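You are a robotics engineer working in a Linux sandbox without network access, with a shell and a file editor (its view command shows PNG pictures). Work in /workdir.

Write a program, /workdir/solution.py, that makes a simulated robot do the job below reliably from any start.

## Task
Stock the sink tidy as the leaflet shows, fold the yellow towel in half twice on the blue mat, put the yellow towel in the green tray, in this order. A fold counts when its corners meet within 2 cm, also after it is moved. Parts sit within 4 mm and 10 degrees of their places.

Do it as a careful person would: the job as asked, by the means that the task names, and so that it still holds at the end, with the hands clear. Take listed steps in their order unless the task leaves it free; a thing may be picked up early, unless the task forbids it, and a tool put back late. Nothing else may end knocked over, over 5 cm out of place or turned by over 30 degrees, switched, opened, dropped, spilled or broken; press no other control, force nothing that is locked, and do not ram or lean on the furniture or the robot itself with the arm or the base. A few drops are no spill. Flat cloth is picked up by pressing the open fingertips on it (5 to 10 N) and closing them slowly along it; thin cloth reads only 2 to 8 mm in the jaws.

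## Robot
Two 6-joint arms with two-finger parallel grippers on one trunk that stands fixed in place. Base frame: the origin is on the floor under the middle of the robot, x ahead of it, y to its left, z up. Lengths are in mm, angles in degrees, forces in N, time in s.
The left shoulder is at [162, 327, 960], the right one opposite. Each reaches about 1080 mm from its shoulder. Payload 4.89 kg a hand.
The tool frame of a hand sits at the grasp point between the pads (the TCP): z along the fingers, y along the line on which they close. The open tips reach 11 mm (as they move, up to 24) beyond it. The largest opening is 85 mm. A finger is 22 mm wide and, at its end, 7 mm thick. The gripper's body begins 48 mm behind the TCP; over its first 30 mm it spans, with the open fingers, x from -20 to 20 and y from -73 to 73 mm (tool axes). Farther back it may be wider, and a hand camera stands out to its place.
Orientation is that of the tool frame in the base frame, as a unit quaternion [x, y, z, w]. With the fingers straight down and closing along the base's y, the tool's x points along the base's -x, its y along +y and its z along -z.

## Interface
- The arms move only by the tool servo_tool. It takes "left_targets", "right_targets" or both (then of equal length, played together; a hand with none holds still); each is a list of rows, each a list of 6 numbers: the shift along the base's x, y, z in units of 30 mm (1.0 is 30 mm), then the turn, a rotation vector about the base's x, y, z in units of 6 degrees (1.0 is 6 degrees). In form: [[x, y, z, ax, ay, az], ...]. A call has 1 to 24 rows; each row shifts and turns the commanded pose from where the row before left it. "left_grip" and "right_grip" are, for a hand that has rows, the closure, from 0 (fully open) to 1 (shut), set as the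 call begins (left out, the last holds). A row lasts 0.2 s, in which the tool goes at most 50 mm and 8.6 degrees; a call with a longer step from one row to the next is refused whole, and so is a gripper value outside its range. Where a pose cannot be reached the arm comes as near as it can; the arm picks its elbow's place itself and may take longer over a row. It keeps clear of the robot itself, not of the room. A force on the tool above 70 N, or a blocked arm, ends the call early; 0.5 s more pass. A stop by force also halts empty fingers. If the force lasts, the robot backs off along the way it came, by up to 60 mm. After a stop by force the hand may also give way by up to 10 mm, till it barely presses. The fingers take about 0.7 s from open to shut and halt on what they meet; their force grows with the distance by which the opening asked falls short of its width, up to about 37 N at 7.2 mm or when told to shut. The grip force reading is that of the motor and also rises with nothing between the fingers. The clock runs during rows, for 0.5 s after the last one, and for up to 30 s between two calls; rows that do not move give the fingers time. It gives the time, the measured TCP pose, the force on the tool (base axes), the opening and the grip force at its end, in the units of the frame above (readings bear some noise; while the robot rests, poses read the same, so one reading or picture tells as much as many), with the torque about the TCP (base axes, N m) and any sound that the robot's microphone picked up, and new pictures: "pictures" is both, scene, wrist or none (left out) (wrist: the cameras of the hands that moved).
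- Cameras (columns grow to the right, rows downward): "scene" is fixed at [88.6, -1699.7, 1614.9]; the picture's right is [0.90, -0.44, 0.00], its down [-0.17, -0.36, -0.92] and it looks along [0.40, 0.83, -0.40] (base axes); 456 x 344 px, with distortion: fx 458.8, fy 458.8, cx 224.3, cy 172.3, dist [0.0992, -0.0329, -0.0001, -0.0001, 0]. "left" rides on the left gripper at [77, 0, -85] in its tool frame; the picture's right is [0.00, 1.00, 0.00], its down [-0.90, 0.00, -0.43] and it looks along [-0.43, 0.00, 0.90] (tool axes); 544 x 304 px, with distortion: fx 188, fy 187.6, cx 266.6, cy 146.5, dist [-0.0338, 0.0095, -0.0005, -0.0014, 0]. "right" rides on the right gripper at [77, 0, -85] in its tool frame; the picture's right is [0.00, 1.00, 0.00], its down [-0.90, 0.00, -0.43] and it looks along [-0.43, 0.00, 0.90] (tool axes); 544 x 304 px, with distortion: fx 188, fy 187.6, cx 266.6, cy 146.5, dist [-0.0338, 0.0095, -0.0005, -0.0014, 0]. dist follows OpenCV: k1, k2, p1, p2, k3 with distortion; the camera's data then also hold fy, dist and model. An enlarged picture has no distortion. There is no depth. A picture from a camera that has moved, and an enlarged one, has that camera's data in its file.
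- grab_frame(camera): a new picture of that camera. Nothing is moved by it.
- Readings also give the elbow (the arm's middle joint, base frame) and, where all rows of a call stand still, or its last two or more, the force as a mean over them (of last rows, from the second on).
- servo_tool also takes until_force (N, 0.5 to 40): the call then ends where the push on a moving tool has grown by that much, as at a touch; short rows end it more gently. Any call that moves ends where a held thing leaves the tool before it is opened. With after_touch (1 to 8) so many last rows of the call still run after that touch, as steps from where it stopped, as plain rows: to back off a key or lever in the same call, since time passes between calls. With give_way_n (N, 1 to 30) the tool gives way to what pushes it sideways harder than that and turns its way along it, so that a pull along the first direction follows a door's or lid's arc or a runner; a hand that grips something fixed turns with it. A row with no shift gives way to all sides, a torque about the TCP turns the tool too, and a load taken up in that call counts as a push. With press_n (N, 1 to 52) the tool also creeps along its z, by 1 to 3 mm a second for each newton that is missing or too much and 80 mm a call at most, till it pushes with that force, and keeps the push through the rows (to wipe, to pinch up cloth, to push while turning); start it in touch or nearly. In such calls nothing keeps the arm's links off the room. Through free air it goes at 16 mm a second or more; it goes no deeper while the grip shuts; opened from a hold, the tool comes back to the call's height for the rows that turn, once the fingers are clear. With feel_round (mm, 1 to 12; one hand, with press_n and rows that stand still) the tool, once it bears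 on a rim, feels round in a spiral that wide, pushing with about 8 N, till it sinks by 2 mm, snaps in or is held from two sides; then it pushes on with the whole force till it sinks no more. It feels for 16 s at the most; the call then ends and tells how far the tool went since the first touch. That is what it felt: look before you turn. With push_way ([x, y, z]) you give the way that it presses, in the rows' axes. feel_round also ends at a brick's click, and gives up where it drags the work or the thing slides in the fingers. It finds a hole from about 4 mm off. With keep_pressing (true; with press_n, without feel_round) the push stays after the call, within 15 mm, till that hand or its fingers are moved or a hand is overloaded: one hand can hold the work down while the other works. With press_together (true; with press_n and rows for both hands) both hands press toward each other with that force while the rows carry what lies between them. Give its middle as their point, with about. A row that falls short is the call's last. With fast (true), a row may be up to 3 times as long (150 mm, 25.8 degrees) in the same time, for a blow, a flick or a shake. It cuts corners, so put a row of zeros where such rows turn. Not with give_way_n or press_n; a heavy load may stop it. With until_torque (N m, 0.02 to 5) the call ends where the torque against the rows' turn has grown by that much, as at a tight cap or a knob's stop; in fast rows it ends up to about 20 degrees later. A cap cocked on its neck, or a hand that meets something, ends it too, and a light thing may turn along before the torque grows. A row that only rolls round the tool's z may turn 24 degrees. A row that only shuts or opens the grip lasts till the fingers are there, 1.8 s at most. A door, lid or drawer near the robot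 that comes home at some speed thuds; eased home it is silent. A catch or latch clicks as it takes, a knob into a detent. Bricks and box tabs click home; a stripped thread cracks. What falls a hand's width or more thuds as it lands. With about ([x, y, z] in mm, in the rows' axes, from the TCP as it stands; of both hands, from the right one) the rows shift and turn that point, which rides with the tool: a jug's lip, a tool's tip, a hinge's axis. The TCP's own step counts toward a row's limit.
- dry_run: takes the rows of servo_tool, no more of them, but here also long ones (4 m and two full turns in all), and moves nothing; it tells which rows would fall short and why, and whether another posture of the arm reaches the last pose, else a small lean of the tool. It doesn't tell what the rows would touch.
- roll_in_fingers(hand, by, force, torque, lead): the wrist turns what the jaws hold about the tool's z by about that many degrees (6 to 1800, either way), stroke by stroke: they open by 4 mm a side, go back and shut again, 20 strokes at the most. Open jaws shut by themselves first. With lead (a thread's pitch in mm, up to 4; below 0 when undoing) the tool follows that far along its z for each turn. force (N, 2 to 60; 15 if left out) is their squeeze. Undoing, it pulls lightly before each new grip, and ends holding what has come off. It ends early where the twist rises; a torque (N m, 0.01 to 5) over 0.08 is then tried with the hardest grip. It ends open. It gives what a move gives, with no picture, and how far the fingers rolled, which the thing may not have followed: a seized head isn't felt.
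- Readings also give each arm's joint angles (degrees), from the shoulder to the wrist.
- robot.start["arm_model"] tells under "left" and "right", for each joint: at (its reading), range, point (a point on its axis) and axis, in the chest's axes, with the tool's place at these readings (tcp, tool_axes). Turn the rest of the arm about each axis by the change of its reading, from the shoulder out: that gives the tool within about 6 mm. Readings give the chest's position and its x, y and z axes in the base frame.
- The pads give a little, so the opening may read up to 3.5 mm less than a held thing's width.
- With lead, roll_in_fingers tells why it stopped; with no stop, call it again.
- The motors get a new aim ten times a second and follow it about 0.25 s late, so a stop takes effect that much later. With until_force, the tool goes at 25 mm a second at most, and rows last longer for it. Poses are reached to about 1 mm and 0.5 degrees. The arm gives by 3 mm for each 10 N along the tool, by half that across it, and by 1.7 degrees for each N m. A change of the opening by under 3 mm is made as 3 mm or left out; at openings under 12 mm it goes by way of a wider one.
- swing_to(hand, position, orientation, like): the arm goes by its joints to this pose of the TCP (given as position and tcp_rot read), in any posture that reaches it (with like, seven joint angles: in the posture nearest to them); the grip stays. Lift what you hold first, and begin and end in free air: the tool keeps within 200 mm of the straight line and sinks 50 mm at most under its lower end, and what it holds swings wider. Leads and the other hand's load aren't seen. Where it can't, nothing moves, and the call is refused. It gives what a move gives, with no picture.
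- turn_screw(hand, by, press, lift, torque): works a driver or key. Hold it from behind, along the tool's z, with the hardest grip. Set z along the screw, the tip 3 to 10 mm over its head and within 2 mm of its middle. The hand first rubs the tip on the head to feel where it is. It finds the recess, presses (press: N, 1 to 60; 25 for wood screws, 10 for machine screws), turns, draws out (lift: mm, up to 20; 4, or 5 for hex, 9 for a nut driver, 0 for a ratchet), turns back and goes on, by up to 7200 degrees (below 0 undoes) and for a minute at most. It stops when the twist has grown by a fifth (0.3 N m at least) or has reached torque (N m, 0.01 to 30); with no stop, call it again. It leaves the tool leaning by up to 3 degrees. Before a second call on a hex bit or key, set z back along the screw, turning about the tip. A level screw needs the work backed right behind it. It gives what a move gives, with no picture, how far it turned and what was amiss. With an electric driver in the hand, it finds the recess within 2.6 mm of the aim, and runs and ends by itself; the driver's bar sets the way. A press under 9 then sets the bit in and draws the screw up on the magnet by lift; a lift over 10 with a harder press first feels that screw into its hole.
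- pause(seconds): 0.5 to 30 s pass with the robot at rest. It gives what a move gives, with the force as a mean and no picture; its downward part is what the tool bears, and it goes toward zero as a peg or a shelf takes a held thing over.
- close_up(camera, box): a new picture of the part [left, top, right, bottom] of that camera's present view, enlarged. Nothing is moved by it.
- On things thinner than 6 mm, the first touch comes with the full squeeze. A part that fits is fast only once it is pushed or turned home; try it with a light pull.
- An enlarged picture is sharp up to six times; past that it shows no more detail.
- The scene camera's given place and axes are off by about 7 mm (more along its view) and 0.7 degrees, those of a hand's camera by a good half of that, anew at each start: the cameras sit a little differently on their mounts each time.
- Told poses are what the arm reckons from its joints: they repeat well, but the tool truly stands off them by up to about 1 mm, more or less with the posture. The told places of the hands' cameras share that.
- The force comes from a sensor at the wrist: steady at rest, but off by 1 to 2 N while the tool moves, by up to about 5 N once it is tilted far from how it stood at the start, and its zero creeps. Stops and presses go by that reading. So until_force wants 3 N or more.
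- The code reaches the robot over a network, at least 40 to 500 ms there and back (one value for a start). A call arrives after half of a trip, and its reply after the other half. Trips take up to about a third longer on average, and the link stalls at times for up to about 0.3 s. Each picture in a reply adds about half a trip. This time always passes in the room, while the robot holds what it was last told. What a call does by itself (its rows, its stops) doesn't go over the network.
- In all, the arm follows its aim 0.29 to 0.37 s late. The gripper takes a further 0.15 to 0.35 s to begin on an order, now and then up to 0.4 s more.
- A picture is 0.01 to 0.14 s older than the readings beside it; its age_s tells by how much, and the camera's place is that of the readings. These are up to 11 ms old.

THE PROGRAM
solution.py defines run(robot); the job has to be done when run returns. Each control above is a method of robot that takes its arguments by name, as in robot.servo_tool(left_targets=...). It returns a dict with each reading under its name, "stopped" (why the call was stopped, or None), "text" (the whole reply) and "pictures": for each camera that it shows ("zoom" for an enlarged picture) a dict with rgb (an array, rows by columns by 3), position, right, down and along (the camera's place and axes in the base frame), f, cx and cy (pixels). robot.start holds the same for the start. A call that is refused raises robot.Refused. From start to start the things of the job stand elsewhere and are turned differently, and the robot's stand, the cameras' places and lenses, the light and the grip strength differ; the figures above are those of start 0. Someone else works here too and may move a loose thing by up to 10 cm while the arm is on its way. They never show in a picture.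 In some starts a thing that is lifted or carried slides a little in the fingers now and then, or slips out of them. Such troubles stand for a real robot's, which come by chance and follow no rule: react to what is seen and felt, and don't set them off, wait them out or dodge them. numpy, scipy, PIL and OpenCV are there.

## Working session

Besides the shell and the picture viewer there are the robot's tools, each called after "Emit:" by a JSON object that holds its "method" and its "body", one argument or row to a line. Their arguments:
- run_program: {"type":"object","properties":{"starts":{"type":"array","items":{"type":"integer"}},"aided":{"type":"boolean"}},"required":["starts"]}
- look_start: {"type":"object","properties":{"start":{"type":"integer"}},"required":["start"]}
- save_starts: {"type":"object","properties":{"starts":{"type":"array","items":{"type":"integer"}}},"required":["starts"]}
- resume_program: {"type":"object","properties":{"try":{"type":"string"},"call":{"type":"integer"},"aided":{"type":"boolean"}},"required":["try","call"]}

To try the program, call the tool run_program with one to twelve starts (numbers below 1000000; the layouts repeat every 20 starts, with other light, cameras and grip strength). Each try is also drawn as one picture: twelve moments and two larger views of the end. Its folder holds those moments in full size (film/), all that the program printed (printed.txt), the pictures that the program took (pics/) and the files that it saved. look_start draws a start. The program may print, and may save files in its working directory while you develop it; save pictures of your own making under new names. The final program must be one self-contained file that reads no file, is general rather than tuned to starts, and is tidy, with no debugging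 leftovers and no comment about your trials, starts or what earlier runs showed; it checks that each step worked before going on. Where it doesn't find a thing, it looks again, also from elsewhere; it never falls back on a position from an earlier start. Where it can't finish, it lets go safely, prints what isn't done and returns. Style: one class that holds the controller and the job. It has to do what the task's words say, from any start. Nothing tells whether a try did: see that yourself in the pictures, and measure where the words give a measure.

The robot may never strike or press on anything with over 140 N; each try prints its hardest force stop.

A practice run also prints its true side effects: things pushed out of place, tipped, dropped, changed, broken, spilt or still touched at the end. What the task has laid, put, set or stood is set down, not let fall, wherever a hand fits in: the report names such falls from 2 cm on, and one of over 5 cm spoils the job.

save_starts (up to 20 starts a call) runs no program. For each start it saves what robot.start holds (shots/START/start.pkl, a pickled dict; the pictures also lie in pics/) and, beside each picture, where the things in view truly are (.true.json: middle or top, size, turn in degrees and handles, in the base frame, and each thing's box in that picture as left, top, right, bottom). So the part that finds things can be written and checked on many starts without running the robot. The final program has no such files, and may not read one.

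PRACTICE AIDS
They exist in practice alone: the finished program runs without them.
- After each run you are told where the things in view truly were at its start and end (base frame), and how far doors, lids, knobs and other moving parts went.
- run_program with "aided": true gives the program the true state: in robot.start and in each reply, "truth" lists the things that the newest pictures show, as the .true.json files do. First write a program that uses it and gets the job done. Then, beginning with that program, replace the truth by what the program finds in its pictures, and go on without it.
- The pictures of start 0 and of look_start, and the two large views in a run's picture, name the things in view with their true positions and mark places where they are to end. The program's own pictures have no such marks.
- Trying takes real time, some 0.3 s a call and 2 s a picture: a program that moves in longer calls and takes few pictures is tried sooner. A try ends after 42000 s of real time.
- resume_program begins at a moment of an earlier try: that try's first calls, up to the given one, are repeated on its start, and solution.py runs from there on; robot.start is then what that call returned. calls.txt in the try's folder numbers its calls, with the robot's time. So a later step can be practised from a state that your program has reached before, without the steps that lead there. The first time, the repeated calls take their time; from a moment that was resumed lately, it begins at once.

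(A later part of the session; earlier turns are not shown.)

```bash
cd /workdir; cat src/cloth.py
```

```text
import itertools
from sight import *

WIDTH, LENGTH = 290.0, 392.0
DEPTH = 232.0
# Ways to pinch up cloth: its thickness under the inner finger, and the openings through which the jaws close.
TONGUE = (0.0, (40, 16))
CORNER = (1.1, (38, 27, 16))
SINGLE = (1.1, (42, 29, 16))
DOUBLE = (2.1, (50, 38, 27, 16))
STACK = (4.2, (58, 44, 30, 18))


class Cloth:
    @staticmethod
    def grid(middle, half, z):
        x, y = np.meshgrid(*(np.arange(-half, half + 1.0) + value for value in middle))
        return np.dstack([x, y, 0 * x + z])

    def top_view(self, picture, middle, half, z=TABLE + 2):
        """The mat about a spot as seen from above, a pixel a millimetre: how surely each point shows the towel,
        shows the bare table, and shows one of the towel's white lines."""
        grid = self.grid(middle, half, z)
        pixels = self.project(picture, grid)
        rgb = self.sample(picture["rgb"].astype(np.float32), pixels)
        red, green, blue = cv2.split(rgb * self.gains[picture["hand"]] + 6)
        clear = self.sample(picture["clear"], pixels) > 0.99
        warmth = (red - blue) / (red + blue)
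        yellow = (green > 1.42 * blue) & (red - green < 0.72 * (green - blue)) & (red > 0.9 * green)
        yellow &= (grid[..., :2] - self.origin) @ self.back > 2
        yellow = cv2.morphologyEx(yellow.astype(np.uint8), cv2.MORPH_OPEN, np.ones((3, 3)))
        near = cv2.morphologyEx(yellow, cv2.MORPH_CLOSE, cv2.getStructuringElement(cv2.MORPH_ELLIPSE, (21, 21))) > 0
        towel = clear & ((yellow > 0) | near & ((warmth > 0.02) | (rgb.min(-1) > 235)))
        full = cv2.dilate(warmth * yellow, np.ones((13, 13)))
        stripe = np.clip(2.5 * (1 - warmth / np.maximum(full, 0.1)) - 0.5, 0, 1) * towel
        return np.dstack([towel, clear & ~towel, stripe]).astype(np.float32)

    def find_corners(self, picture, middle, half):
        """The towel's corners that lie flat and free on the table, best first, as (score, [x, y, first, second]):
        the towel lies anticlockwise from the first edge's bearing to the second's. A true corner is sharp and
        shows a plain square within two white lines."""
        layers = self.top_view(picture, middle, half)
        towel, bare, stripe = cv2.split(cv2.GaussianBlur(layers, (0, 0), 1.0))
        share = cv2.filter2D(layers[..., 0], -1, cv2.getStructuringElement(cv2.MORPH_ELLIPSE, (37, 37)) / 1030)
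        run = np.arange(3.0, 32, 2)
        square = np.stack(np.meshgrid(run[1:9], run[1:9]), -1).reshape(-1, 2)

        def mean(layer, points, places):
            places = np.atleast_2d(places)
            edges = self.heading(places[:, 2:]).transpose(1, 2, 0)
            return self.sample(layer, places[:, None, :2] + np.asarray(points) @ edges).mean(1)

        def beside(off):
            return np.c_[run, off + 0 * run], np.c_[off + 0 * run, run]

        found = []
        grid = np.stack(np.meshgrid(*[np.linspace(-1, 1, 5)] * 4), -1).reshape(-1, 4) * [1, 1, 2.5, 2.5]
        for contour in cv2.findContours(layers[..., 0].astype(np.uint8), cv2.RETR_EXTERNAL, cv2.CHAIN_APPROX_NONE)[0]:
            rim = contour[:, 0]
            shares = share[rim[:, 1], rim[:, 0]]
            lowest = np.min([np.roll(shares, k) for k in range(-8, 9)], 0)
            for k in np.flatnonzero((shares == lowest) & (shares < 0.4) & (len(rim) > 150)):
                inward = self.bearing(rim[(k + 20) % len(rim)] + rim[k - 20] - 2.0 * rim[k])
                place = np.r_[rim[k], inward - 43, inward + 43]
                for span in (5, 2.5, 1.2, 0.6):
                    tries = place + span * grid
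                    fits = mean(towel, np.vstack(beside(1.5)), tries) + mean(bare, np.vstack(beside(-1.5)), tries) - 1
                    fits -= np.maximum(np.abs(tries[:, 3] - tries[:, 2] - 86) - 6, 0) / 80
                    place = tries[np.argmax(fits)]
                lines = np.max([[mean(stripe, line, place)[0] for line in beside(off)] for off in range(24, 37)], 0)
                faults = 3 * mean(stripe, square, place) + 1.5 - mean(bare, np.vstack(beside(-8)), place)
                faults -= mean(towel, [(2, 2), (1.5, 4), (4, 1.5)], place) / 2
                found.append((fits.max() + lines.mean() / 2 + lines.min() / 2 - faults[0], place + [*(middle - half), 0, 0]))
        found.sort(key=lambda corner: -corner[0])
        return [(score, place) for k, (score, place) in enumerate(found)
                if all(np.linalg.norm((place - better)[:2]) > 10 for _, better in found[:k])]

    def look_down(self, hand, middle, reach):
        return self.look(hand, self.ring(TABLE, reach) + [*middle, 0])

    def find_outline(self, hand, middle, reach, z=TABLE + 2):
        """The points of the towel's outline about a spot, as a hand's camera shows it."""
        towel = self.top_view(self.look_down(hand, middle, reach), middle, reach, z)[..., 0]
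        contours = cv2.findContours(towel.astype(np.uint8), cv2.RETR_EXTERNAL, cv2.CHAIN_APPROX_NONE)[0]
        if not contours:
            raise Trouble("the towel is not where it was")
        return max(contours, key=cv2.contourArea)[:, 0] + middle - reach

    def tips_of(self, rim, chord):
        """The tips of an outline, sharpest first, as (point, bearing into the cloth, angle)."""
        first, second = (np.degrees(np.arctan2(*(np.roll(rim, step, 0) - rim).T[::-1])) for step in (chord, -chord))
        angle = (second - first) % 360
        sharp = (angle > 24) & (angle < 122) & (angle == np.min([np.roll(angle, k) for k in range(-10, 11)], 0))
        tips = []
        for k in np.flatnonzero(sharp & (len(rim) > 4 * chord)):
            close, inward = np.roll(rim, 8 - k, 0)[:17], first[k] + angle[k] / 2
            tips.append((close[np.argmin(close @ self.heading(inward))], inward, angle[k]))
        return sorted(tips, key=lambda tip: tip[2])

    def find_tip(self, hand, near, way, reach=40, chord=22):
        """The tip of the towel, within reach of a spot, that points along `way` and sticks out farthest, or None."""
        tips = [tip for tip in self.tips_of(self.find_outline(hand, near, reach + 35), chord)
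                if np.linalg.norm(tip[0] - near) < reach and self.unit(way) @ self.heading(tip[1]) < -0.5]
        return max(tips, key=lambda tip: tip[0] @ way, default=None)

    def look_over(self, hand, middle, height):
        self.park(OTHER[hand])
        self.view(hand, middle, height, self.near_turn(self.bearing(self.aside), 0, 180))

    def find_tray(self, hand):
        """Sights the green tray from above."""
        middle = self.blocks["green tray"][0]
        self.look_over(hand, middle, 280)
        picture = self.look(hand)
        filled = self.tint(picture, ["green", "moss"])
        green = np.min([self.sample(filled, self.project(picture, self.grid(middle, 300, TABLE + z))) for z in (10, 28)], 0)
        box = self.patch(green > 0.5, self.grid(middle, 300, 0), 20000)
        if box is None:
            raise Trouble("the green tray was not found")
        self.blocks["green tray"] = (*box, TABLE + 28)

    @staticmethod
    def near_turn(angle, near, period=360):
        return near + (angle - near + period / 2) % period - period / 2

    def spot(self, depth, across=0.0):
        """A point of the mat: so far behind its front edge, and so far to the left of the free lane's middle."""
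        return self.origin + depth * self.back + (self.lane + across) * self.aside

    def find_lane(self):
        """Chooses the strip of the mat to work on: clear of the trays, and near both arms."""
        self.lane, lanes = 0.0, np.arange(-330, 331, 5.0)
        strip = np.array([[*self.spot(depth, across), 0] for depth in range(0, 301, 25) for across in np.linspace(-145, 145, 7)])
        strips = strip + lanes[:, None, None] * np.r_[self.aside, 0]
        away = np.linalg.norm(strips.mean(1)[:, :2] - (600, -80), axis=1)
        self.lane = lanes[np.argmin(away / 5 - np.minimum(self.distance(strips).min(1), 30))]

    def over(self, depth, across, height, yaw, lean=(0.0, 0.0)):
        return self.pose(self.spot(depth, across), TABLE + height, yaw, lean), None

    @staticmethod
    def tilt(thickness, gap):
        """The roll at which one finger stands on cloth so thick, and the other on the mat."""
        return np.degrees(np.arcsin(thickness / (gap + 7)))

    def pinch_poses(self, grips, kind, flip):
        """The poses at which pinches begin, pitched as far as it takes to keep all their stages in reach."""
        (thickness, gaps), wishes, rolls = kind, {}, {}
        first = self.tilt(thickness, gaps[0])
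        for hand, (point, inward, yaw) in grips.items():
            rolls[hand] = first if inward @ (point - [60, 420 * SIDE[hand]]) > 0 else self.tilt(thickness, gaps[-1]) + 2
            wishes[hand] = self.pose(point + inward * gaps[0] / 2, TABLE + 1, yaw, inward * rolls[hand]), self.heading(yaw)
        poses = self.fit(wishes, gaps[0], flip)
        for hand, q in poses.items():
            pitch = q[4:] @ wishes[hand][1]
            q += np.r_[wishes[hand][1] * np.clip(pitch / 1.5, -8, 8), 11 * abs(np.sin(np.radians(pitch))), 0, (first - rolls[hand]) * grips[hand][1]]
        return poses

    def load(self, hand):
        return np.r_[self.state[hand + "_ft_force"], self.state[hand + "_wrist_torque"]]

    def pinch(self, grips, kind):
        """Pinches up cloth for {hand: (where the outer finger sets down, the way to the inner one, yaw)}. The inner
        finger pins the layers while the outer one slides on the mat and arches them; the torque tells whether
        both bear. Returns whether each hand holds cloth."""
        def imbalance(hand):
            (x, y), load = grips[hand][1], self.load(hand) - free[hand]
            lever = (1000 * load[3:5] @ [y, -x] - TIP * load[:2] @ [x, y]) / max(load[2], 3)
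            return np.clip(lever / (self.state[hand + "_finger_gap"] / 2 + 3.5), -1, 1) - 0.2

        def stroke(gap, shift, rolls):
            count, order = max(1, int(shift / 2.5)), {}
            for hand, (_, (x, y), _) in grips.items():
                row = np.r_[np.array([x, y, 0]) * (shift - TIP * np.radians(rolls(hand))) / 30, np.array([y, -x, 0]) * rolls(hand) / 6]
                order.update({hand + "_targets": [(row / count).tolist()] * count + STILL * 2, hand + "_grip": 1 - gap / 85})
            self.must(self.servo(press_n=10, **order)["stopped"])

        (thickness, gaps), poses = kind, self.pinch_poses(grips, kind, False)
        for hand in sorted(poses, key=lambda hand: np.linalg.norm((self.where(hand) - poses[hand])[:2])):
            self.travel(hand, poses[hand] + [0, 0, 50, 0, 0, 0], gaps[0], TABLE + 80)
        self.must(self.move({hand: [q + [0, 0, 18, 0, 0, 0]] for hand, q in poses.items()}, step=18, rest=2))
        free = {hand: self.load(hand) for hand in grips}
        self.must(self.move({hand: [q + [0, 0, 6, 0, 0, 0], q] for hand, q in poses.items()}, step=18))
        stroke(gaps[0], 0, lambda hand: self.tilt(thickness, gaps[0]) - self.where(hand)[4:] @ grips[hand][1])
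        for _ in range(5):
            if all(abs(imbalance(hand)) < 0.35 and self.load(hand)[2] - free[hand][2] > 6 for hand in grips):
                break
            stroke(gaps[0], 0, lambda hand: imbalance(hand) * (0.3 + abs(imbalance(hand)) / 2))
        for before, gap in zip(gaps, gaps[1:]):
            stroke(gap, ((before - gap) / 2 + 5 * (gap == gaps[-1])) * (thickness > 0),
                   lambda hand: self.tilt(thickness, gap) - self.tilt(thickness, before) + imbalance(hand) / 2)
        stroke(0, 0, lambda hand: 2)
        self.move({hand: [self.where(hand) + [0, 0, 4, 0, 0, 0]] for hand in grips}, gap=0, rest=2)
        return self.holds(grips, 1.0)

    def holds(self, hands, least=0.5):
        return all(self.state[hand + "_finger_gap"] > least for hand in hands)

    def let_go(self, hands, opening=32, way=(0, 0)):
        self.jaws(hands, opening, rows=2)
        now = {hand: self.where(hand) for hand in hands}
        self.move({hand: [q + [*np.multiply(way, 5), 28, 0, 0, 0], self.options(hand, q + [*np.multiply(way, 15), 90, 0, 0, 0])[0][0]]
                   for hand, q in now.items()}, step=22)

    def hover(self, grips, kind, flip=False):
        """Brings the hands above their grips, to look from close by. Returns their yaws."""
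        opening = kind[1][0]
        poses = self.fit({hand: (q + [0, 0, 80, 0, 0, 0], None) for hand, q in self.pinch_poses(grips, kind, flip).items()}, opening)
        for hand in sorted(poses, key=lambda hand: np.linalg.norm((self.where(hand) - poses[hand])[:2])):
            self.travel(hand, poses[hand], opening)
        return {hand: q[3] for hand, q in poses.items()}

    def glide(self, poses, way, path, **options):
        """Moves the hands together through places (ahead along `way`, up) counted from these poses."""
        self.must(self.follow([{hand: (q + [*way * ahead, up, 0, 0, 0], None) for hand, q in poses.items()} for ahead, up in path], **options))
        if not self.holds(poses):
            raise Trouble("the towel slipped out of the fingers")

    def azimuth(self, hand, point):
        """The yaw at which the wrist is in the middle of its range."""
        return self.bearing(point[:2] - [60, 420 * SIDE[hand]]) + 8 * SIDE[hand]

    def take_first(self, hand, corner, final):
        """Pinches a flat corner of the lying towel, so that the edge in the jaws' line points to the mat's front
        once the hand's yaw is `final`."""
        def grip(corner):
            second, arm = (corner[2] + corner[3]) / 2 + 45, corner[:2] - [60, 420 * SIDE[hand]]
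            skew = np.clip(self.near_turn(self.bearing(arm) + 90 - second, 0, 180), -15, 15) * np.clip(np.linalg.norm(arm) / 50 - 18, 0, 1)
            inward = self.heading(second + skew)
            yaw = self.near_turn(final + second + skew - self.bearing(-self.back), self.azimuth(hand, corner))
            return {hand: (corner[:2] + (12 + skew / 3) * self.heading(corner[2]) - (4 + abs(skew) / 5) * inward, inward, yaw)}

        def best(middle, half, picture):
            return next((place for score, place in self.find_corners(picture, middle, half)
                         if score > 0.7 and abs(grip(place)[hand][2] - self.azimuth(hand, place)) < 170), None)

        for _ in range(5):
            self.hover(grip(corner), CORNER)
            seen = best(corner[:2], 70, self.look_down(hand, corner[:2], 75))
            if seen is None:
                self.follow([{hand: (self.where(hand) + [0, 0, 130, 0, 0, 0], None)}], rest=1)
                corner = best(corner[:2], 190, self.look_down(hand, corner[:2], 190))
                if corner is None:
                    break
            elif self.pinch(grip(seen), CORNER):
                return
            else:
                self.let_go([hand], 36)
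        raise Trouble("no corner of the towel could be taken")

    def take_other(self, hand, tip):
        """Pinches another tip of the lying towel: across it if it is narrow, else along its edge. Returns the yaw
< truncated lines 253-271 >
...  def take_tip(self, hand):
        """Pinches the tip that sticks out to the right of the trailing towel. Returns the yaw that turns its long
        edge towards the back, or None."""
        def grip(point, inward, _):
            turn = self.near_turn(self.bearing(self.back) + 35 - inward, 0)
            yaw = self.near_turn(inward + 90, self.azimuth(hand, point) - turn / 2, 180)
            return {hand: (point - 3 * self.heading(inward), self.heading(inward), yaw)}, yaw + turn

        tip = self.find_tip(hand, self.spot(112, -70), -self.aside - self.back / 5, 82)
        if tip is None:
            return None
        self.hover(grip(*tip)[0], CORNER)
        tip = self.find_tip(hand, tip[0], -self.heading(tip[1]), 25)
        if tip is not None and self.pinch(grip(*tip)[0], CORNER):
            return grip(*tip)[1]
        self.let_go([hand], 36)

    def take_second(self, far, near, final):
        """Trails the towel from its held corner, turned differently each time, till the other corner of the long
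        edge lies free. Takes that, and pulls the edge taut. Returns the span and the yaw of the second hand."""
        watch = self.near_turn(self.bearing(self.aside), 0, 180)
        aside = self.over(-90, 220, 260, watch)
        away = -20 * SIDE[far] * np.array([0.0, 1.0]) * abs(self.back[0])
        self.follow([{far: (self.where(far) + [0, 0, 80, 0, 0, 0], None)}])
        for turn in (130, 155, 105, 170, 130, 90):
            yaw = final - turn
            self.follow([{far: self.over(170, 0, 380, (yaw + self.where(far)[3]) / 2), near: aside},
                         {far: self.over(55, 0, 495, yaw), near: aside}], rest=4)
            if not self.holds([far]):
                raise Trouble("the towel slipped out of the fingers")
            self.follow([{far: self.over(depth, 0, height, yaw), near: aside} for depth, height in ((55, 440), (90, 395), (165, 320))]
                        + [{far: self.over(275, 0, 230, yaw, away), near: self.over(60, -20, 200, watch)}], step=34, rest=1)
            second = self.take_tip(near)
            if second is not None:
                self.follow([{far: (self.where(far), None), near: (self.where(near) + [0, 0, 50, 0, 0, 0], None)},
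                             {far: (self.where(far), None), near: self.over(DEPTH - 250, 0, 200, second)},
                             {far: self.over(DEPTH, 0, 330, final), near: self.over(DEPTH - 300, 0, 330, second)}], step=36, rest=2)
                span = self.stretch(near, -105 * self.back)
                if 315 < span < 398:
                    return span, second
                self.jaws([near], 36, rows=2)
        raise Trouble("the second corner of the towel was not found")

    def stretch(self, hand, shift):
        """Parts the hands till the edge between them is taut. Returns how far apart they are."""
        self.move({hand: [self.where(hand) + [*shift, 0, 0, 0, 0]]}, step=4.4, until_force=3.5)
        return np.linalg.norm((self.where("left") - self.where("right"))[:2]) * self.holds(HANDS)

    def lay(self, ends, way, length):
        """Lays down cloth that hangs so far from the hands: they move along `way` to their poses `ends`, so that it
        trails flat behind them."""
        start = -length - 16
        self.glide(ends, way, [(start, length + 55)], step=30, rest=2)
        self.glide(ends, way, [(start, length + 25), (start + 3, length + 8), (start + 0.2 * length, 0.93 * length + 2),
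                               (start + 0.62 * length, 0.58 * length + 3), (-11, 26), (0, 12)], step=12 + length / 14)

    def spread_out(self):
        """Lays the towel down with a short edge flat at the back."""
        far = "left" if self.back[1] > 0.5 else "right"
        near = OTHER[far]
        final = self.near_turn(self.bearing(self.aside), 85 - 20 * SIDE[far], 180)
        middle = self.spot(200)
        self.look_over(near, middle, 300)
        self.calibrate(near)
        corners = self.find_corners(self.look_down(near, middle, 280), middle, 290)
        if not corners:
            raise Trouble("no corner of the towel was seen")
        best = corners[0][1][:2]
        tips = [tip for tip in self.tips_of(self.find_outline(near, middle, 280), 30) if np.linalg.norm(tip[0] - best) > 100 and tip[2] > 40]
        second = self.take_other(near, tips[0]) if tips else None
        if second is None:
            self.park(near)
        else:
            now = self.where(near)
            away = self.unit(now[:2] + 35 * self.aside - best)
            self.follow([{near: (now + [0, 0, 22, 0, 0, 0], None)},
                         {near: (self.pose(now[:2] + 22 * away, TABLE + 38, now[3], -38 * away), None)}], step=25)
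        self.take_first(far, corners[0][1], final)
        if second is not None:
            def abreast(depth, span, height):
                return {far: self.over(depth, -span / 2, height, final), near: self.over(depth, span / 2, height, second)}

            self.follow([{hand: (self.where(hand) + [0, 0, 70, 0, 0, 0], None) for hand in HANDS}, abreast(170, 225, 270),
                         abreast(75, 238, 425)], step=32, rest=2)
            span = self.stretch(near, 62 * self.aside)
            if 246 < span < 296:
                self.lay({hand: q for hand, (q, _) in abreast(DEPTH, span - 8, 0).items()}, self.back, 145)
                self.let_go(HANDS, way=self.back)
                return
            self.jaws([near], 36, rows=2)
        span, second = self.take_second(far, near, final)
        self.lay({far: self.over(DEPTH, 12 - WIDTH / 2, 0, final)[0], near: self.over(DEPTH - span + 8, 12 - WIDTH / 2, 0, second)[0]},
                 -self.aside, WIDTH - 10)
        self.let_go(HANDS, way=self.back)

    @staticmethod
    def left_of(way):
        return np.array([-way[1], way[0]])

    def find_end(self, hand, near, way, side, reach):
        """The corner near a spot where the towel's edges that face `way` and `side` meet, and how far the outline
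        strays from a square corner there. None if the towel is not there."""
        axes = np.array([way, side])
        rim = (self.find_outline(hand, near, reach + 60) - near) @ axes.T
        rim = rim[np.abs(rim).max(1) < reach + 55]
        tip = rim[np.argmax(rim.sum(1))] if len(rim) else np.full(2, np.inf)
        runs = [rim[(np.abs(tip[1 - k] - rim[:, 1 - k] - 33) < 19) & (rim[:, k] > tip[k] - 28), k] for k in (0, 1)]
        if np.abs(tip).max() > reach or min(map(len, runs)) < 12:
            return None
        corner = np.array([np.median(run) for run in runs])
        return near + corner @ axes, max(np.linalg.norm(corner - tip), *(np.ptp(np.percentile(run, [10, 90])) for run in runs))

    def sight_ends(self, ends, way, reach=40, flaw=np.inf):
        """Has each hand's camera find its end {hand: point} of an edge that faces `way`. None if one is amiss."""
        middle, _, out = self.facing(ends, way)
        seen = {hand: self.find_end(hand, point, out, self.unit(point - middle), reach) for hand, point in ends.items()}
        return {hand: end[0] for hand, end in seen.items()} if all(end and end[1] < flaw for end in seen.values()) else None

    def facing(self, ends, way):
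        """The middle of an edge, its length, and the way that it faces."""
        across = self.left_of(self.unit(ends["left"] - ends["right"]))
        return sum(ends.values()) / 2, np.linalg.norm(ends["left"] - ends["right"]), across * np.sign(across @ way)

    def find_edges(self, way, width):
        """Sights the lying towel from above. Returns the ends {hand: point} of its edge that faces `way`, which
        must be about so wide, and of the opposite one."""
        self.look_over("right", self.spot(160), 260)
        rim = self.find_outline("right", self.spot(160), 240)
        side = self.left_of(way) * np.sign(self.left_of(way) @ [-1, 1])
        edges = [{hand: rim[np.argmax(rim @ (out + SIDE[hand] * side))] for hand in HANDS} for out in (way, -way)]
        if abs(self.facing(edges[0], way)[1] - width) > 35:
            raise Trouble("the towel does not lie flat")
        return edges

    def take_edge(self, ends, way, kind, margins):
        """Pinches the towel's edge that faces `way`, each hand so far from its end. Returns how far inside the edge
        the jaws hold it, and a function that gives the hands' poses on the mat at another, opposite edge."""
        def grips(yaws):
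            middle, _, out = self.facing(ends, way)
            return {hand: (point + 5 * out + margins[hand] * self.unit(middle - point), -out,
                           self.near_turn(self.bearing(out) + 90, yaws[hand], 180)) for hand, point in ends.items()}

        def place(target):
            goal, _, faces = self.facing(target, -out)
            turn = self.near_turn(self.bearing(-faces) - self.bearing(out), 0)
            return {hand: self.pose(goal + self.left_of(-faces) * ((q[:2] - middle) @ self.left_of(out)) * 1.01, TABLE, q[3] + turn,
                                    self.heading(q[3] + turn) * (q[4:] @ self.heading(q[3]))) for hand, q in now.items()}, faces

        for _ in range(3):
            yaws = self.hover(grips(dict.fromkeys(HANDS, 0)), kind, flip=True)
            ends = self.sight_ends(ends, way)
            if not ends:
                break
            if self.pinch(grips(yaws), kind):
                (middle, _, out), now = self.facing(ends, way), {hand: self.where(hand) for hand in HANDS}
                return kind[1][0] - 8, place
            self.let_go(HANDS, way=way)
        raise Trouble("the towel's edge was not gripped at both ends")

    def land(self, poses, way, inset):
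        """Brings the held edge down on the one that faces `way`, lets go, and strokes its curl out flat."""
        self.glide(poses, way, [(-inset - 8, 27), (-inset, 13)], step=16, rest=1)
        self.jaws(HANDS, 28)
        self.must(self.follow([{hand: (q + [*way * (ahead - inset), up, 0, 0, 0], None) for hand, q in poses.items()}
                               for ahead, up in ((30, 13), (40, 50), (40, 90))], step=15))

    def fold_once(self):
        """Lifts the towel by its back edge, trails the other one down at the mat's front, lays half the towel out
        from there, and brings the held edge over onto the lying one."""
        held = self.find_edges(self.back, WIDTH)[0]
        inset, place = self.take_edge(held, self.back, SINGLE, dict.fromkeys(HANDS, self.variant["margin"]))
        tail = {hand: self.spot(45, np.sign((held[hand] - held[OTHER[hand]]) @ self.aside) * WIDTH / 2) for hand in HANDS}
        hang, (poses, way) = LENGTH - inset, place(tail)
        self.glide({hand: self.where(hand) for hand in HANDS}, way, [(5, 60)], step=16)
        for _ in range(3):
            self.glide(poses, way, [(23, hang + 30)], step=30, rest=3)
            self.glide(poses, way, [(19, hang + 3), (-22, hang - 20), (-112, hang - 35), (-237, 190), (-232, 170), (-157, 105), (-90, 55)],
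                       step=22, rest=1)
            ends = self.sight_ends(tail, way, 48, 15)
            if ends and self.facing(ends, way)[1] > WIDTH - 22:
                return self.land(*place(ends), inset)
            self.glide(poses, way, [(-60, 200)], step=30)
        raise Trouble("the towel's lower half did not lie flat")

    def fold_twice(self):
        """Turns the left half of the doubled towel over onto the right half."""
        for margin in (self.variant["hem"], 30, 55):
            held, far = self.find_edges(self.aside, LENGTH / 2)
            front = min(HANDS, key=lambda hand: held[hand] @ self.back)
            inset, place = self.take_edge(held, self.aside, DOUBLE, {front: margin, OTHER[front]: 27})
            (poses, way), start = place(far), {hand: self.where(hand) for hand in HANDS}
            radius = WIDTH / 2 - inset
            arc = [(ahead * radius - WIDTH / 2, up * radius) for ahead, up in ((-0.8, 0.42), (-0.45, 0.72), (0.15, 0.8), (0.62, 0.52))]
            self.glide(poses, way, arc[:2], step=22)
            if ((self.find_outline(front, held[front] + 60 * way, 110) - held[front]) @ way).min() > self.variant["left"]:
                self.glide(poses, way, arc[2:], step=24, rest=1)
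                return self.land(*place(self.sight_ends(far, way, 25, 15) or far), inset)
            self.glide(start, way, [(15, 35), (-8, 8)], step=16)
            self.let_go(HANDS, way=-way)
        raise Trouble("the towel's lower layer did not come along")

    def plan_carry(self):
        """The hand that carries the towel, the bearing of the folded towel's diagonal in the tray, and where the
        hand lets go."""
        middle, angle = self.blocks["green tray"][:2]
        plans = []
        for hand, turn, skew, shift in itertools.product(HANDS, (0, 180), (0, -8, 8), (0, -12, 12)):
            diagonal = self.near_turn(angle, self.bearing(self.back), 180) + 36.5 + turn + skew
            poses = [self.pose(middle + self.heading(diagonal) * (ahead + shift), TABLE + z, self.near_turn(diagonal - 90, 0, 180))
                     for ahead, z in ((120, 215), (-80, 45))]
            cost = sum(self.options(hand, q)[1][0] for q in poses) + turn / 12 + 2 * abs(skew) + abs(shift)
            plans.append((cost, hand, diagonal, tuple(poses[1][:2])))
        return min(plans)[1:]

    def put_in_tray(self):
        """Pinches the four corners together and lays the hanging towel into the green tray."""
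        self.find_tray(self.plan_carry()[0])
        hand, diagonal, end = self.plan_carry()
        self.look_over(hand, self.spot(140, -70), 220)
        rim = self.find_outline(hand, self.spot(140, -70), 190)
        corner, closed = (rim[pick(rim @ (self.back + self.aside))] for pick in (np.argmin, np.argmax))
        inward = self.unit(closed - corner)
        turn = self.near_turn(diagonal - self.bearing(inward), 0)
        yaw = self.near_turn(self.bearing(inward) - 90, self.azimuth(hand, corner) - turn / 2, 180)
        self.hover({hand: (corner - 3 * inward, inward, yaw)}, STACK)
        rim = self.find_outline(hand, corner, 70)
        corner = rim[rim @ inward < (rim @ inward).min() + 6].mean(0)
        if not self.pinch({hand: (corner - 7 * inward, inward, yaw)}, STACK):
            raise Trouble("the towel's corners were not gripped")
        self.glide({hand: self.pose(self.where(hand), TABLE, yaw)}, inward, [(10, 55), (45, 150), (100, 260)], step=26)
        self.blocks["green tray"] = (*self.blocks["green tray"][:3], FOOT)
        self.lay({hand: self.pose(end, FOOT + 4, yaw + turn)}, -self.heading(diagonal), 190)
        self.let_go([hand], 44, -self.heading(diagonal))
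        self.look_over(hand, self.blocks["green tray"][0], 250)
        self.find_outline(hand, self.blocks["green tray"][0], 200, FOOT + 4)

    def fold_towel(self):
        self.find_lane()
        self.spread_out()
        self.fold_once()
        self.fold_twice()
        self.put_in_tray()
```

```bash
cd /workdir; cat src/motion.py
```

```text
import numpy as np
from scipy.spatial.transform import Rotation as Rot

HANDS = ("left", "right")
SIDE = {"left": 1, "right": -1}
OTHER = {"left": "right", "right": "left"}
TABLE = 740.0
TIP = 24.0
DOWN = Rot.from_quat([0, 1, 0, 0])
STILL = [[0.0] * 6]
UP = np.array([0.0, 0.0, 1.0])


class Trouble(Exception):
    """A step did not go as planned."""


class Motion:
    # A pose is [x, y, z, yaw, lean x, lean y]: the place of the shut fingertips, the turn of the hand about
    # the vertical, and the angles by which the fingers point away from straight down.

    @staticmethod
    def heading(angle):
        return np.array([np.cos(np.radians(angle)), np.sin(np.radians(angle))])

    @staticmethod
    def bearing(v):
        return float(np.degrees(np.arctan2(v[1], v[0])))

    @staticmethod
    def unit(v):
        return np.asarray(v, float) / np.linalg.norm(v)

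    @staticmethod
    def pose(xy, z, yaw=0.0, lean=(0.0, 0.0)):
        return np.array([xy[0], xy[1], z, yaw, lean[0], lean[1]], float)

    @staticmethod
    def rotation(q):
        q = np.asarray(q)
        zero = np.zeros_like(q[..., 3])
        lean = Rot.from_rotvec(np.stack([q[..., 5], -q[..., 4], zero], -1), degrees=True)
        return lean * Rot.from_rotvec(np.stack([zero, zero, q[..., 3]], -1), degrees=True) * DOWN

    def where(self, hand):
        rot = Rot.from_quat(self.state[hand + "_tcp_rot"])
        z = rot.apply(UP)
        lean = z[:2] / max(1e-9, np.hypot(*z[:2])) * np.degrees(np.arccos(np.clip(-z[2], -1, 1)))
        yaw = (self.rotation([0, 0, 0, 0, *lean]) * DOWN.inv()).inv() * rot * DOWN.inv()
        joints = self.state[hand + "_joint angles"]
        rough = (joints[6] - joints[0]) * SIDE[hand]
        yaw = rough + (yaw.as_rotvec(degrees=True)[2] - rough + 180) % 360 - 180
        return np.r_[self.state[hand + "_position"] + TIP * z, yaw, lean]

    def arm(self, hand, poses, gap):
        """Balls (centres, radii) that cover the arm at each pose, and how far it is from full stretch."""
        poses = np.atleast_2d(poses)
        axes = self.rotation(poses).as_matrix()
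        z, side = axes[:, :, 2], SIDE[hand]
        tcp = poses[:, :3] - TIP * z
        base = np.array([60.0, 420.0 * side, 960.0])
        wrist = tcp - 242 * z
        reach = np.maximum(np.hypot(*(wrist - base)[:, :2].T), 140)
        turn = np.arctan2(*(wrist - base)[:, 1::-1].T) + side * np.arcsin(134 / reach)
        ahead = np.c_[np.cos(turn), np.sin(turn), 0 * turn]
        across = np.cross(UP, ahead)
        inward = -side * across
        link = np.cross(z, across)
        link /= np.linalg.norm(link, axis=1)[:, None]
        joint = wrist - 100 * link - 134 * inward
        span = np.linalg.norm(joint - base, axis=1)
        along = (joint - base) / span[:, None]
        short = np.clip(span, 60, 816)
        part = (425 ** 2 - 392 ** 2 + short ** 2) / (2 * short)
        elbow = base + along * part[:, None] + np.cross(along, across) * np.sqrt(np.maximum(425 ** 2 - part ** 2, 0))[:, None]
        half = gap / 2
        body = [(0, s * y, back, r) for s in (1, -1) for y, back, r in
                ((half + 5, 5, 12), (half + 9, -20, 14), (half * 0.55 + 28, -52, 21), (32, -80, 21))]
        body += [(0, 0, -85, 34), (0, 0, -120, 40), (0, 0, -160, 42), (0, 0, -200, 42), (0, 0, -242, 44),
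                 (0, 0, -265, 42), (77, 0, -95, 27), (50, 0, -115, 22)]
        body = np.array(body, float)
        balls = [tcp[:, None] + np.einsum("nij,kj->nki", axes, body[:, :3])]
        radii = list(body[:, 3])
        for start, end, count, radius in ((wrist - 120 * link, wrist - 40 * link, 3, 43),
                                          (joint - 15 * inward, joint + 90 * inward, 3, 43),
                                          (joint, elbow, 9, 44), (elbow, elbow + 140 * inward, 3, 62),
                                          (elbow + 138 * inward, base + 138 * inward, 7, 56)):
            balls.append(start[:, None] + (end - start)[:, None] * np.linspace(0, 1, count)[:, None])
            radii += [radius] * count
        twist = np.abs(poses[:, 3] - np.degrees(turn))
        return np.concatenate(balls, 1), np.array(radii), np.minimum(817 - span, 3 * (175 - twist))

    def room(self, hand, poses, gap):
        """The least distance, at each pose, of the arm from the room's things, and from the end of its reach."""
        balls, radii, slack = self.arm(hand, poses, gap)
        balls, radii = balls[:, :-10], radii[:-10]
        free = (balls[:, :, 2] - radii - TABLE)[:, [2, 3, *range(6, len(radii))]].min(1)
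        return np.minimum(free, (self.distance(balls) - radii).min(1)), slack

    def distance(self, points):
        """How far points are from the things on the table."""
        least = np.full(points.shape[:-1], 999.0)
        for centre, angle, size, top in self.blocks.values():
            c, s = self.heading(angle)
            d = points[..., :2] - centre
            out = np.stack([np.abs(d @ [c, s]) - size[0] / 2, np.abs(d @ [-s, c]) - size[1] / 2, points[..., 2] - top], -1)
            least = np.minimum(least, np.linalg.norm(np.maximum(out, 0), axis=-1) + np.minimum(out.max(-1), 0))
        return least

    def apart(self, left, right, gap):
        """The least distance between the arms for each pair of poses."""
        a, radii, _ = self.arm("left", left, gap)
        b = self.arm("right", right, gap)[0]
        square = (a * a).sum(-1)[:, :, None] + (b * b).sum(-1)[:, None] - 2 * a @ b.transpose(0, 2, 1)
        return (np.sqrt(np.maximum(square, 0)) - radii[:, None] - radii).min((1, 2))

    def servo(self, **order):
        reply = self.robot.servo_tool(**order)
        self.state.update(reply)
        return reply

    def spread(self, ways, step, turn=8.2):
        """The poses, row by row, that lead the hands through their waypoints together."""
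        rows = {hand: [self.where(hand)] for hand in ways}
        for goals in zip(*ways.values()):
            count = 1.0
            for hand, goal in zip(ways, goals):
                fine = np.linspace(rows[hand][-1], goal, 9)
                rots = self.rotation(fine)
                shifts = np.linalg.norm(np.diff(fine[:, :3] - TIP * rots.apply(UP), axis=0), axis=1)
                angles = np.degrees((rots[1:] * rots[:-1].inv()).magnitude())
                count = max(count, 8 * shifts.max() / step, 8 * angles.max() / turn)
            count = int(np.ceil(count))
            for hand, goal in zip(ways, goals):
                rows[hand] += list(np.linspace(rows[hand][-1], goal, count + 1)[1:])
        return {hand: np.array(poses) for hand, poses in rows.items()}

    def move(self, ways, step=46, gap=None, rest=0, **options):
        """Leads each hand through its waypoints. Returns why the move was stopped, or None."""
        rows = {}
        for hand, poses in self.spread(ways, step).items():
            rots = self.rotation(poses)
            shifts = np.diff(poses[:, :3] - TIP * rots.apply(UP), axis=0) / 30
            turns = (rots[1:] * rots[:-1].inv()).as_rotvec(degrees=True) / 6
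            rows[hand] = np.c_[shifts, turns].tolist() + STILL * rest
        total = len(rows[hand])
        size = int(np.ceil(total / np.ceil(total / 24)))
        for first in range(0, total, size):
            order = {hand + "_targets": rows[hand][first:first + size] for hand in ways}
            if gap is not None:
                order.update({hand + "_grip": max(0.0, 1 - gap / 85) for hand in ways})
            stopped = self.servo(**order, **options)["stopped"]
            if stopped:
                return stopped
        if max(np.linalg.norm((self.where(hand) - ways[hand][-1])[:3]) for hand in ways) > 15:
            return "fell short"
        return None

    def options(self, hand, q, way=None, gap=0.0, flip=False):
        """The best poses, with their costs, that lean a pose along `way` or turn it by half turns till it is in
        reach and clear."""
        outward = self.unit(q[:2] - [60, 420 * SIDE[hand]])
        way = outward if way is None else way
        lean, turn = (a.ravel() for a in np.meshgrid(np.arange(-36.0, 64, 4), np.arange(-360, 361, 180) if flip else 0))
        poses = q + np.c_[np.zeros((len(lean), 3)), turn, np.outer(lean, way)]
        free, slack = self.room(hand, poses, gap)
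        cost = np.abs(lean) + 4 * np.maximum(0, 13 - slack) + 4 * np.maximum(0, 14 - free)
        cost += flip * (np.abs(poses[:, 3]) + np.abs(poses[:, 3] - self.where(hand)[3])) / 30
        poses[:, :2] -= np.outer(np.clip(6 - slack, 0, 40), outward)
        best = np.argsort(cost)[:12 + 12 * flip]
        return poses[best], cost[best]

    def fit(self, wishes, gap=0.0, flip=False):
        """For {hand: (pose, way to lean)}: the best poses that also keep the arms apart."""
        (left, first), (right, second) = (self.options(hand, *wishes[hand], gap, flip) if hand in wishes else
                                          (self.where(hand)[None], np.zeros(1)) for hand in HANDS)
        i, j = np.indices((len(left), len(right))).reshape(2, -1)
        k = np.argmin(first[i] + second[j] + 2 * np.maximum(0, [[15], [40]] - self.apart(left[i], right[j], gap)).sum(0))
        return {hand: q for hand, q in zip(HANDS, (left[i[k]], right[j[k]])) if hand in wishes}

    def follow(self, wishes, **options):
        """Moves through a list of wishes as fit takes them."""
        steps = [self.fit(wish, options.get("gap") or 0.0) for wish in wishes]
        return self.move({hand: [step[hand] for step in steps] for hand in steps[0]}, **options)

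    def travel(self, hand, goal, gap, least=0.0):
        """Takes an empty hand to a pose: over the things on the table, clear of the other arm and no lower than `least`."""
        now, other = self.where(hand), self.where(OTHER[hand])
        home = self.unit([60, 420 * SIDE[hand]] - (now + goal)[:2] / 2)
        bow = np.outer([0, 0.8, 1, 0.8, 0], [*home, 0, 0, 0, 0])
        plans = []
        for rise, wide in sorted(np.ndindex(10, 3), key=sum):
            z = max(least, min(now[2], goal[2])) + 35 * rise
            for ends in ([max(z, now[2]), max(z, goal[2])], [z, z]):
                over = np.linspace(np.r_[now[:2], ends[0], now[3:]], np.r_[goal[:2], ends[1], goal[3:]], 5) + 90 * wide * bow
                over = [q if slack > 8 else self.options(hand, q, None, gap)[0][0] for q, slack in zip(over, self.arm(hand, over, gap)[2])]
                way = np.array([now, *over, goal])
                poses = np.linspace(way[:-1], way[1:], 4, axis=1).reshape(-1, 6)
                free, slack = self.room(hand, poses[4:-4], gap)
                pair = (poses, other[None]) if hand == "left" else (other[None], poses)
                fault = max(0, 12 - free.min()) + max(0, 10 - self.apart(*pair, gap)[1:-1].min()) + max(0, 2 - slack.min())
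                plans.append((40 * fault + np.linalg.norm(np.diff(way[:, :3], axis=0), axis=1).sum(), way))
            if min(cost for cost, _ in plans) < np.abs(goal - now)[:3].sum() + 70 * (rise + wide):
                break
        way = min(plans, key=lambda plan: plan[0])[1]
        bends = np.abs(np.diff(way, 2, axis=0)).max(1) > 1e-6
        way = [q for q, before, bend in zip(way[1:], way, [*bends, True]) if bend and np.abs(q - before).max() > 1]
        self.must(self.move({hand: way or [goal]}, gap=gap, rest=1))

    @staticmethod
    def must(stopped):
        if stopped:
            raise Trouble("a move ended early: " + stopped)

    def park(self, hand):
        """Takes an empty hand out of the way."""
        self.travel(hand, self.pose((430, 470 * SIDE[hand]), 1090), self.state[hand + "_finger_gap"])

    def jaws(self, hands, gap, rows=1):
        order = {hand + "_targets": STILL * rows for hand in hands}
        self.servo(**order, **{hand + "_grip": max(0.0, 1 - gap / 85) for hand in hands})
```

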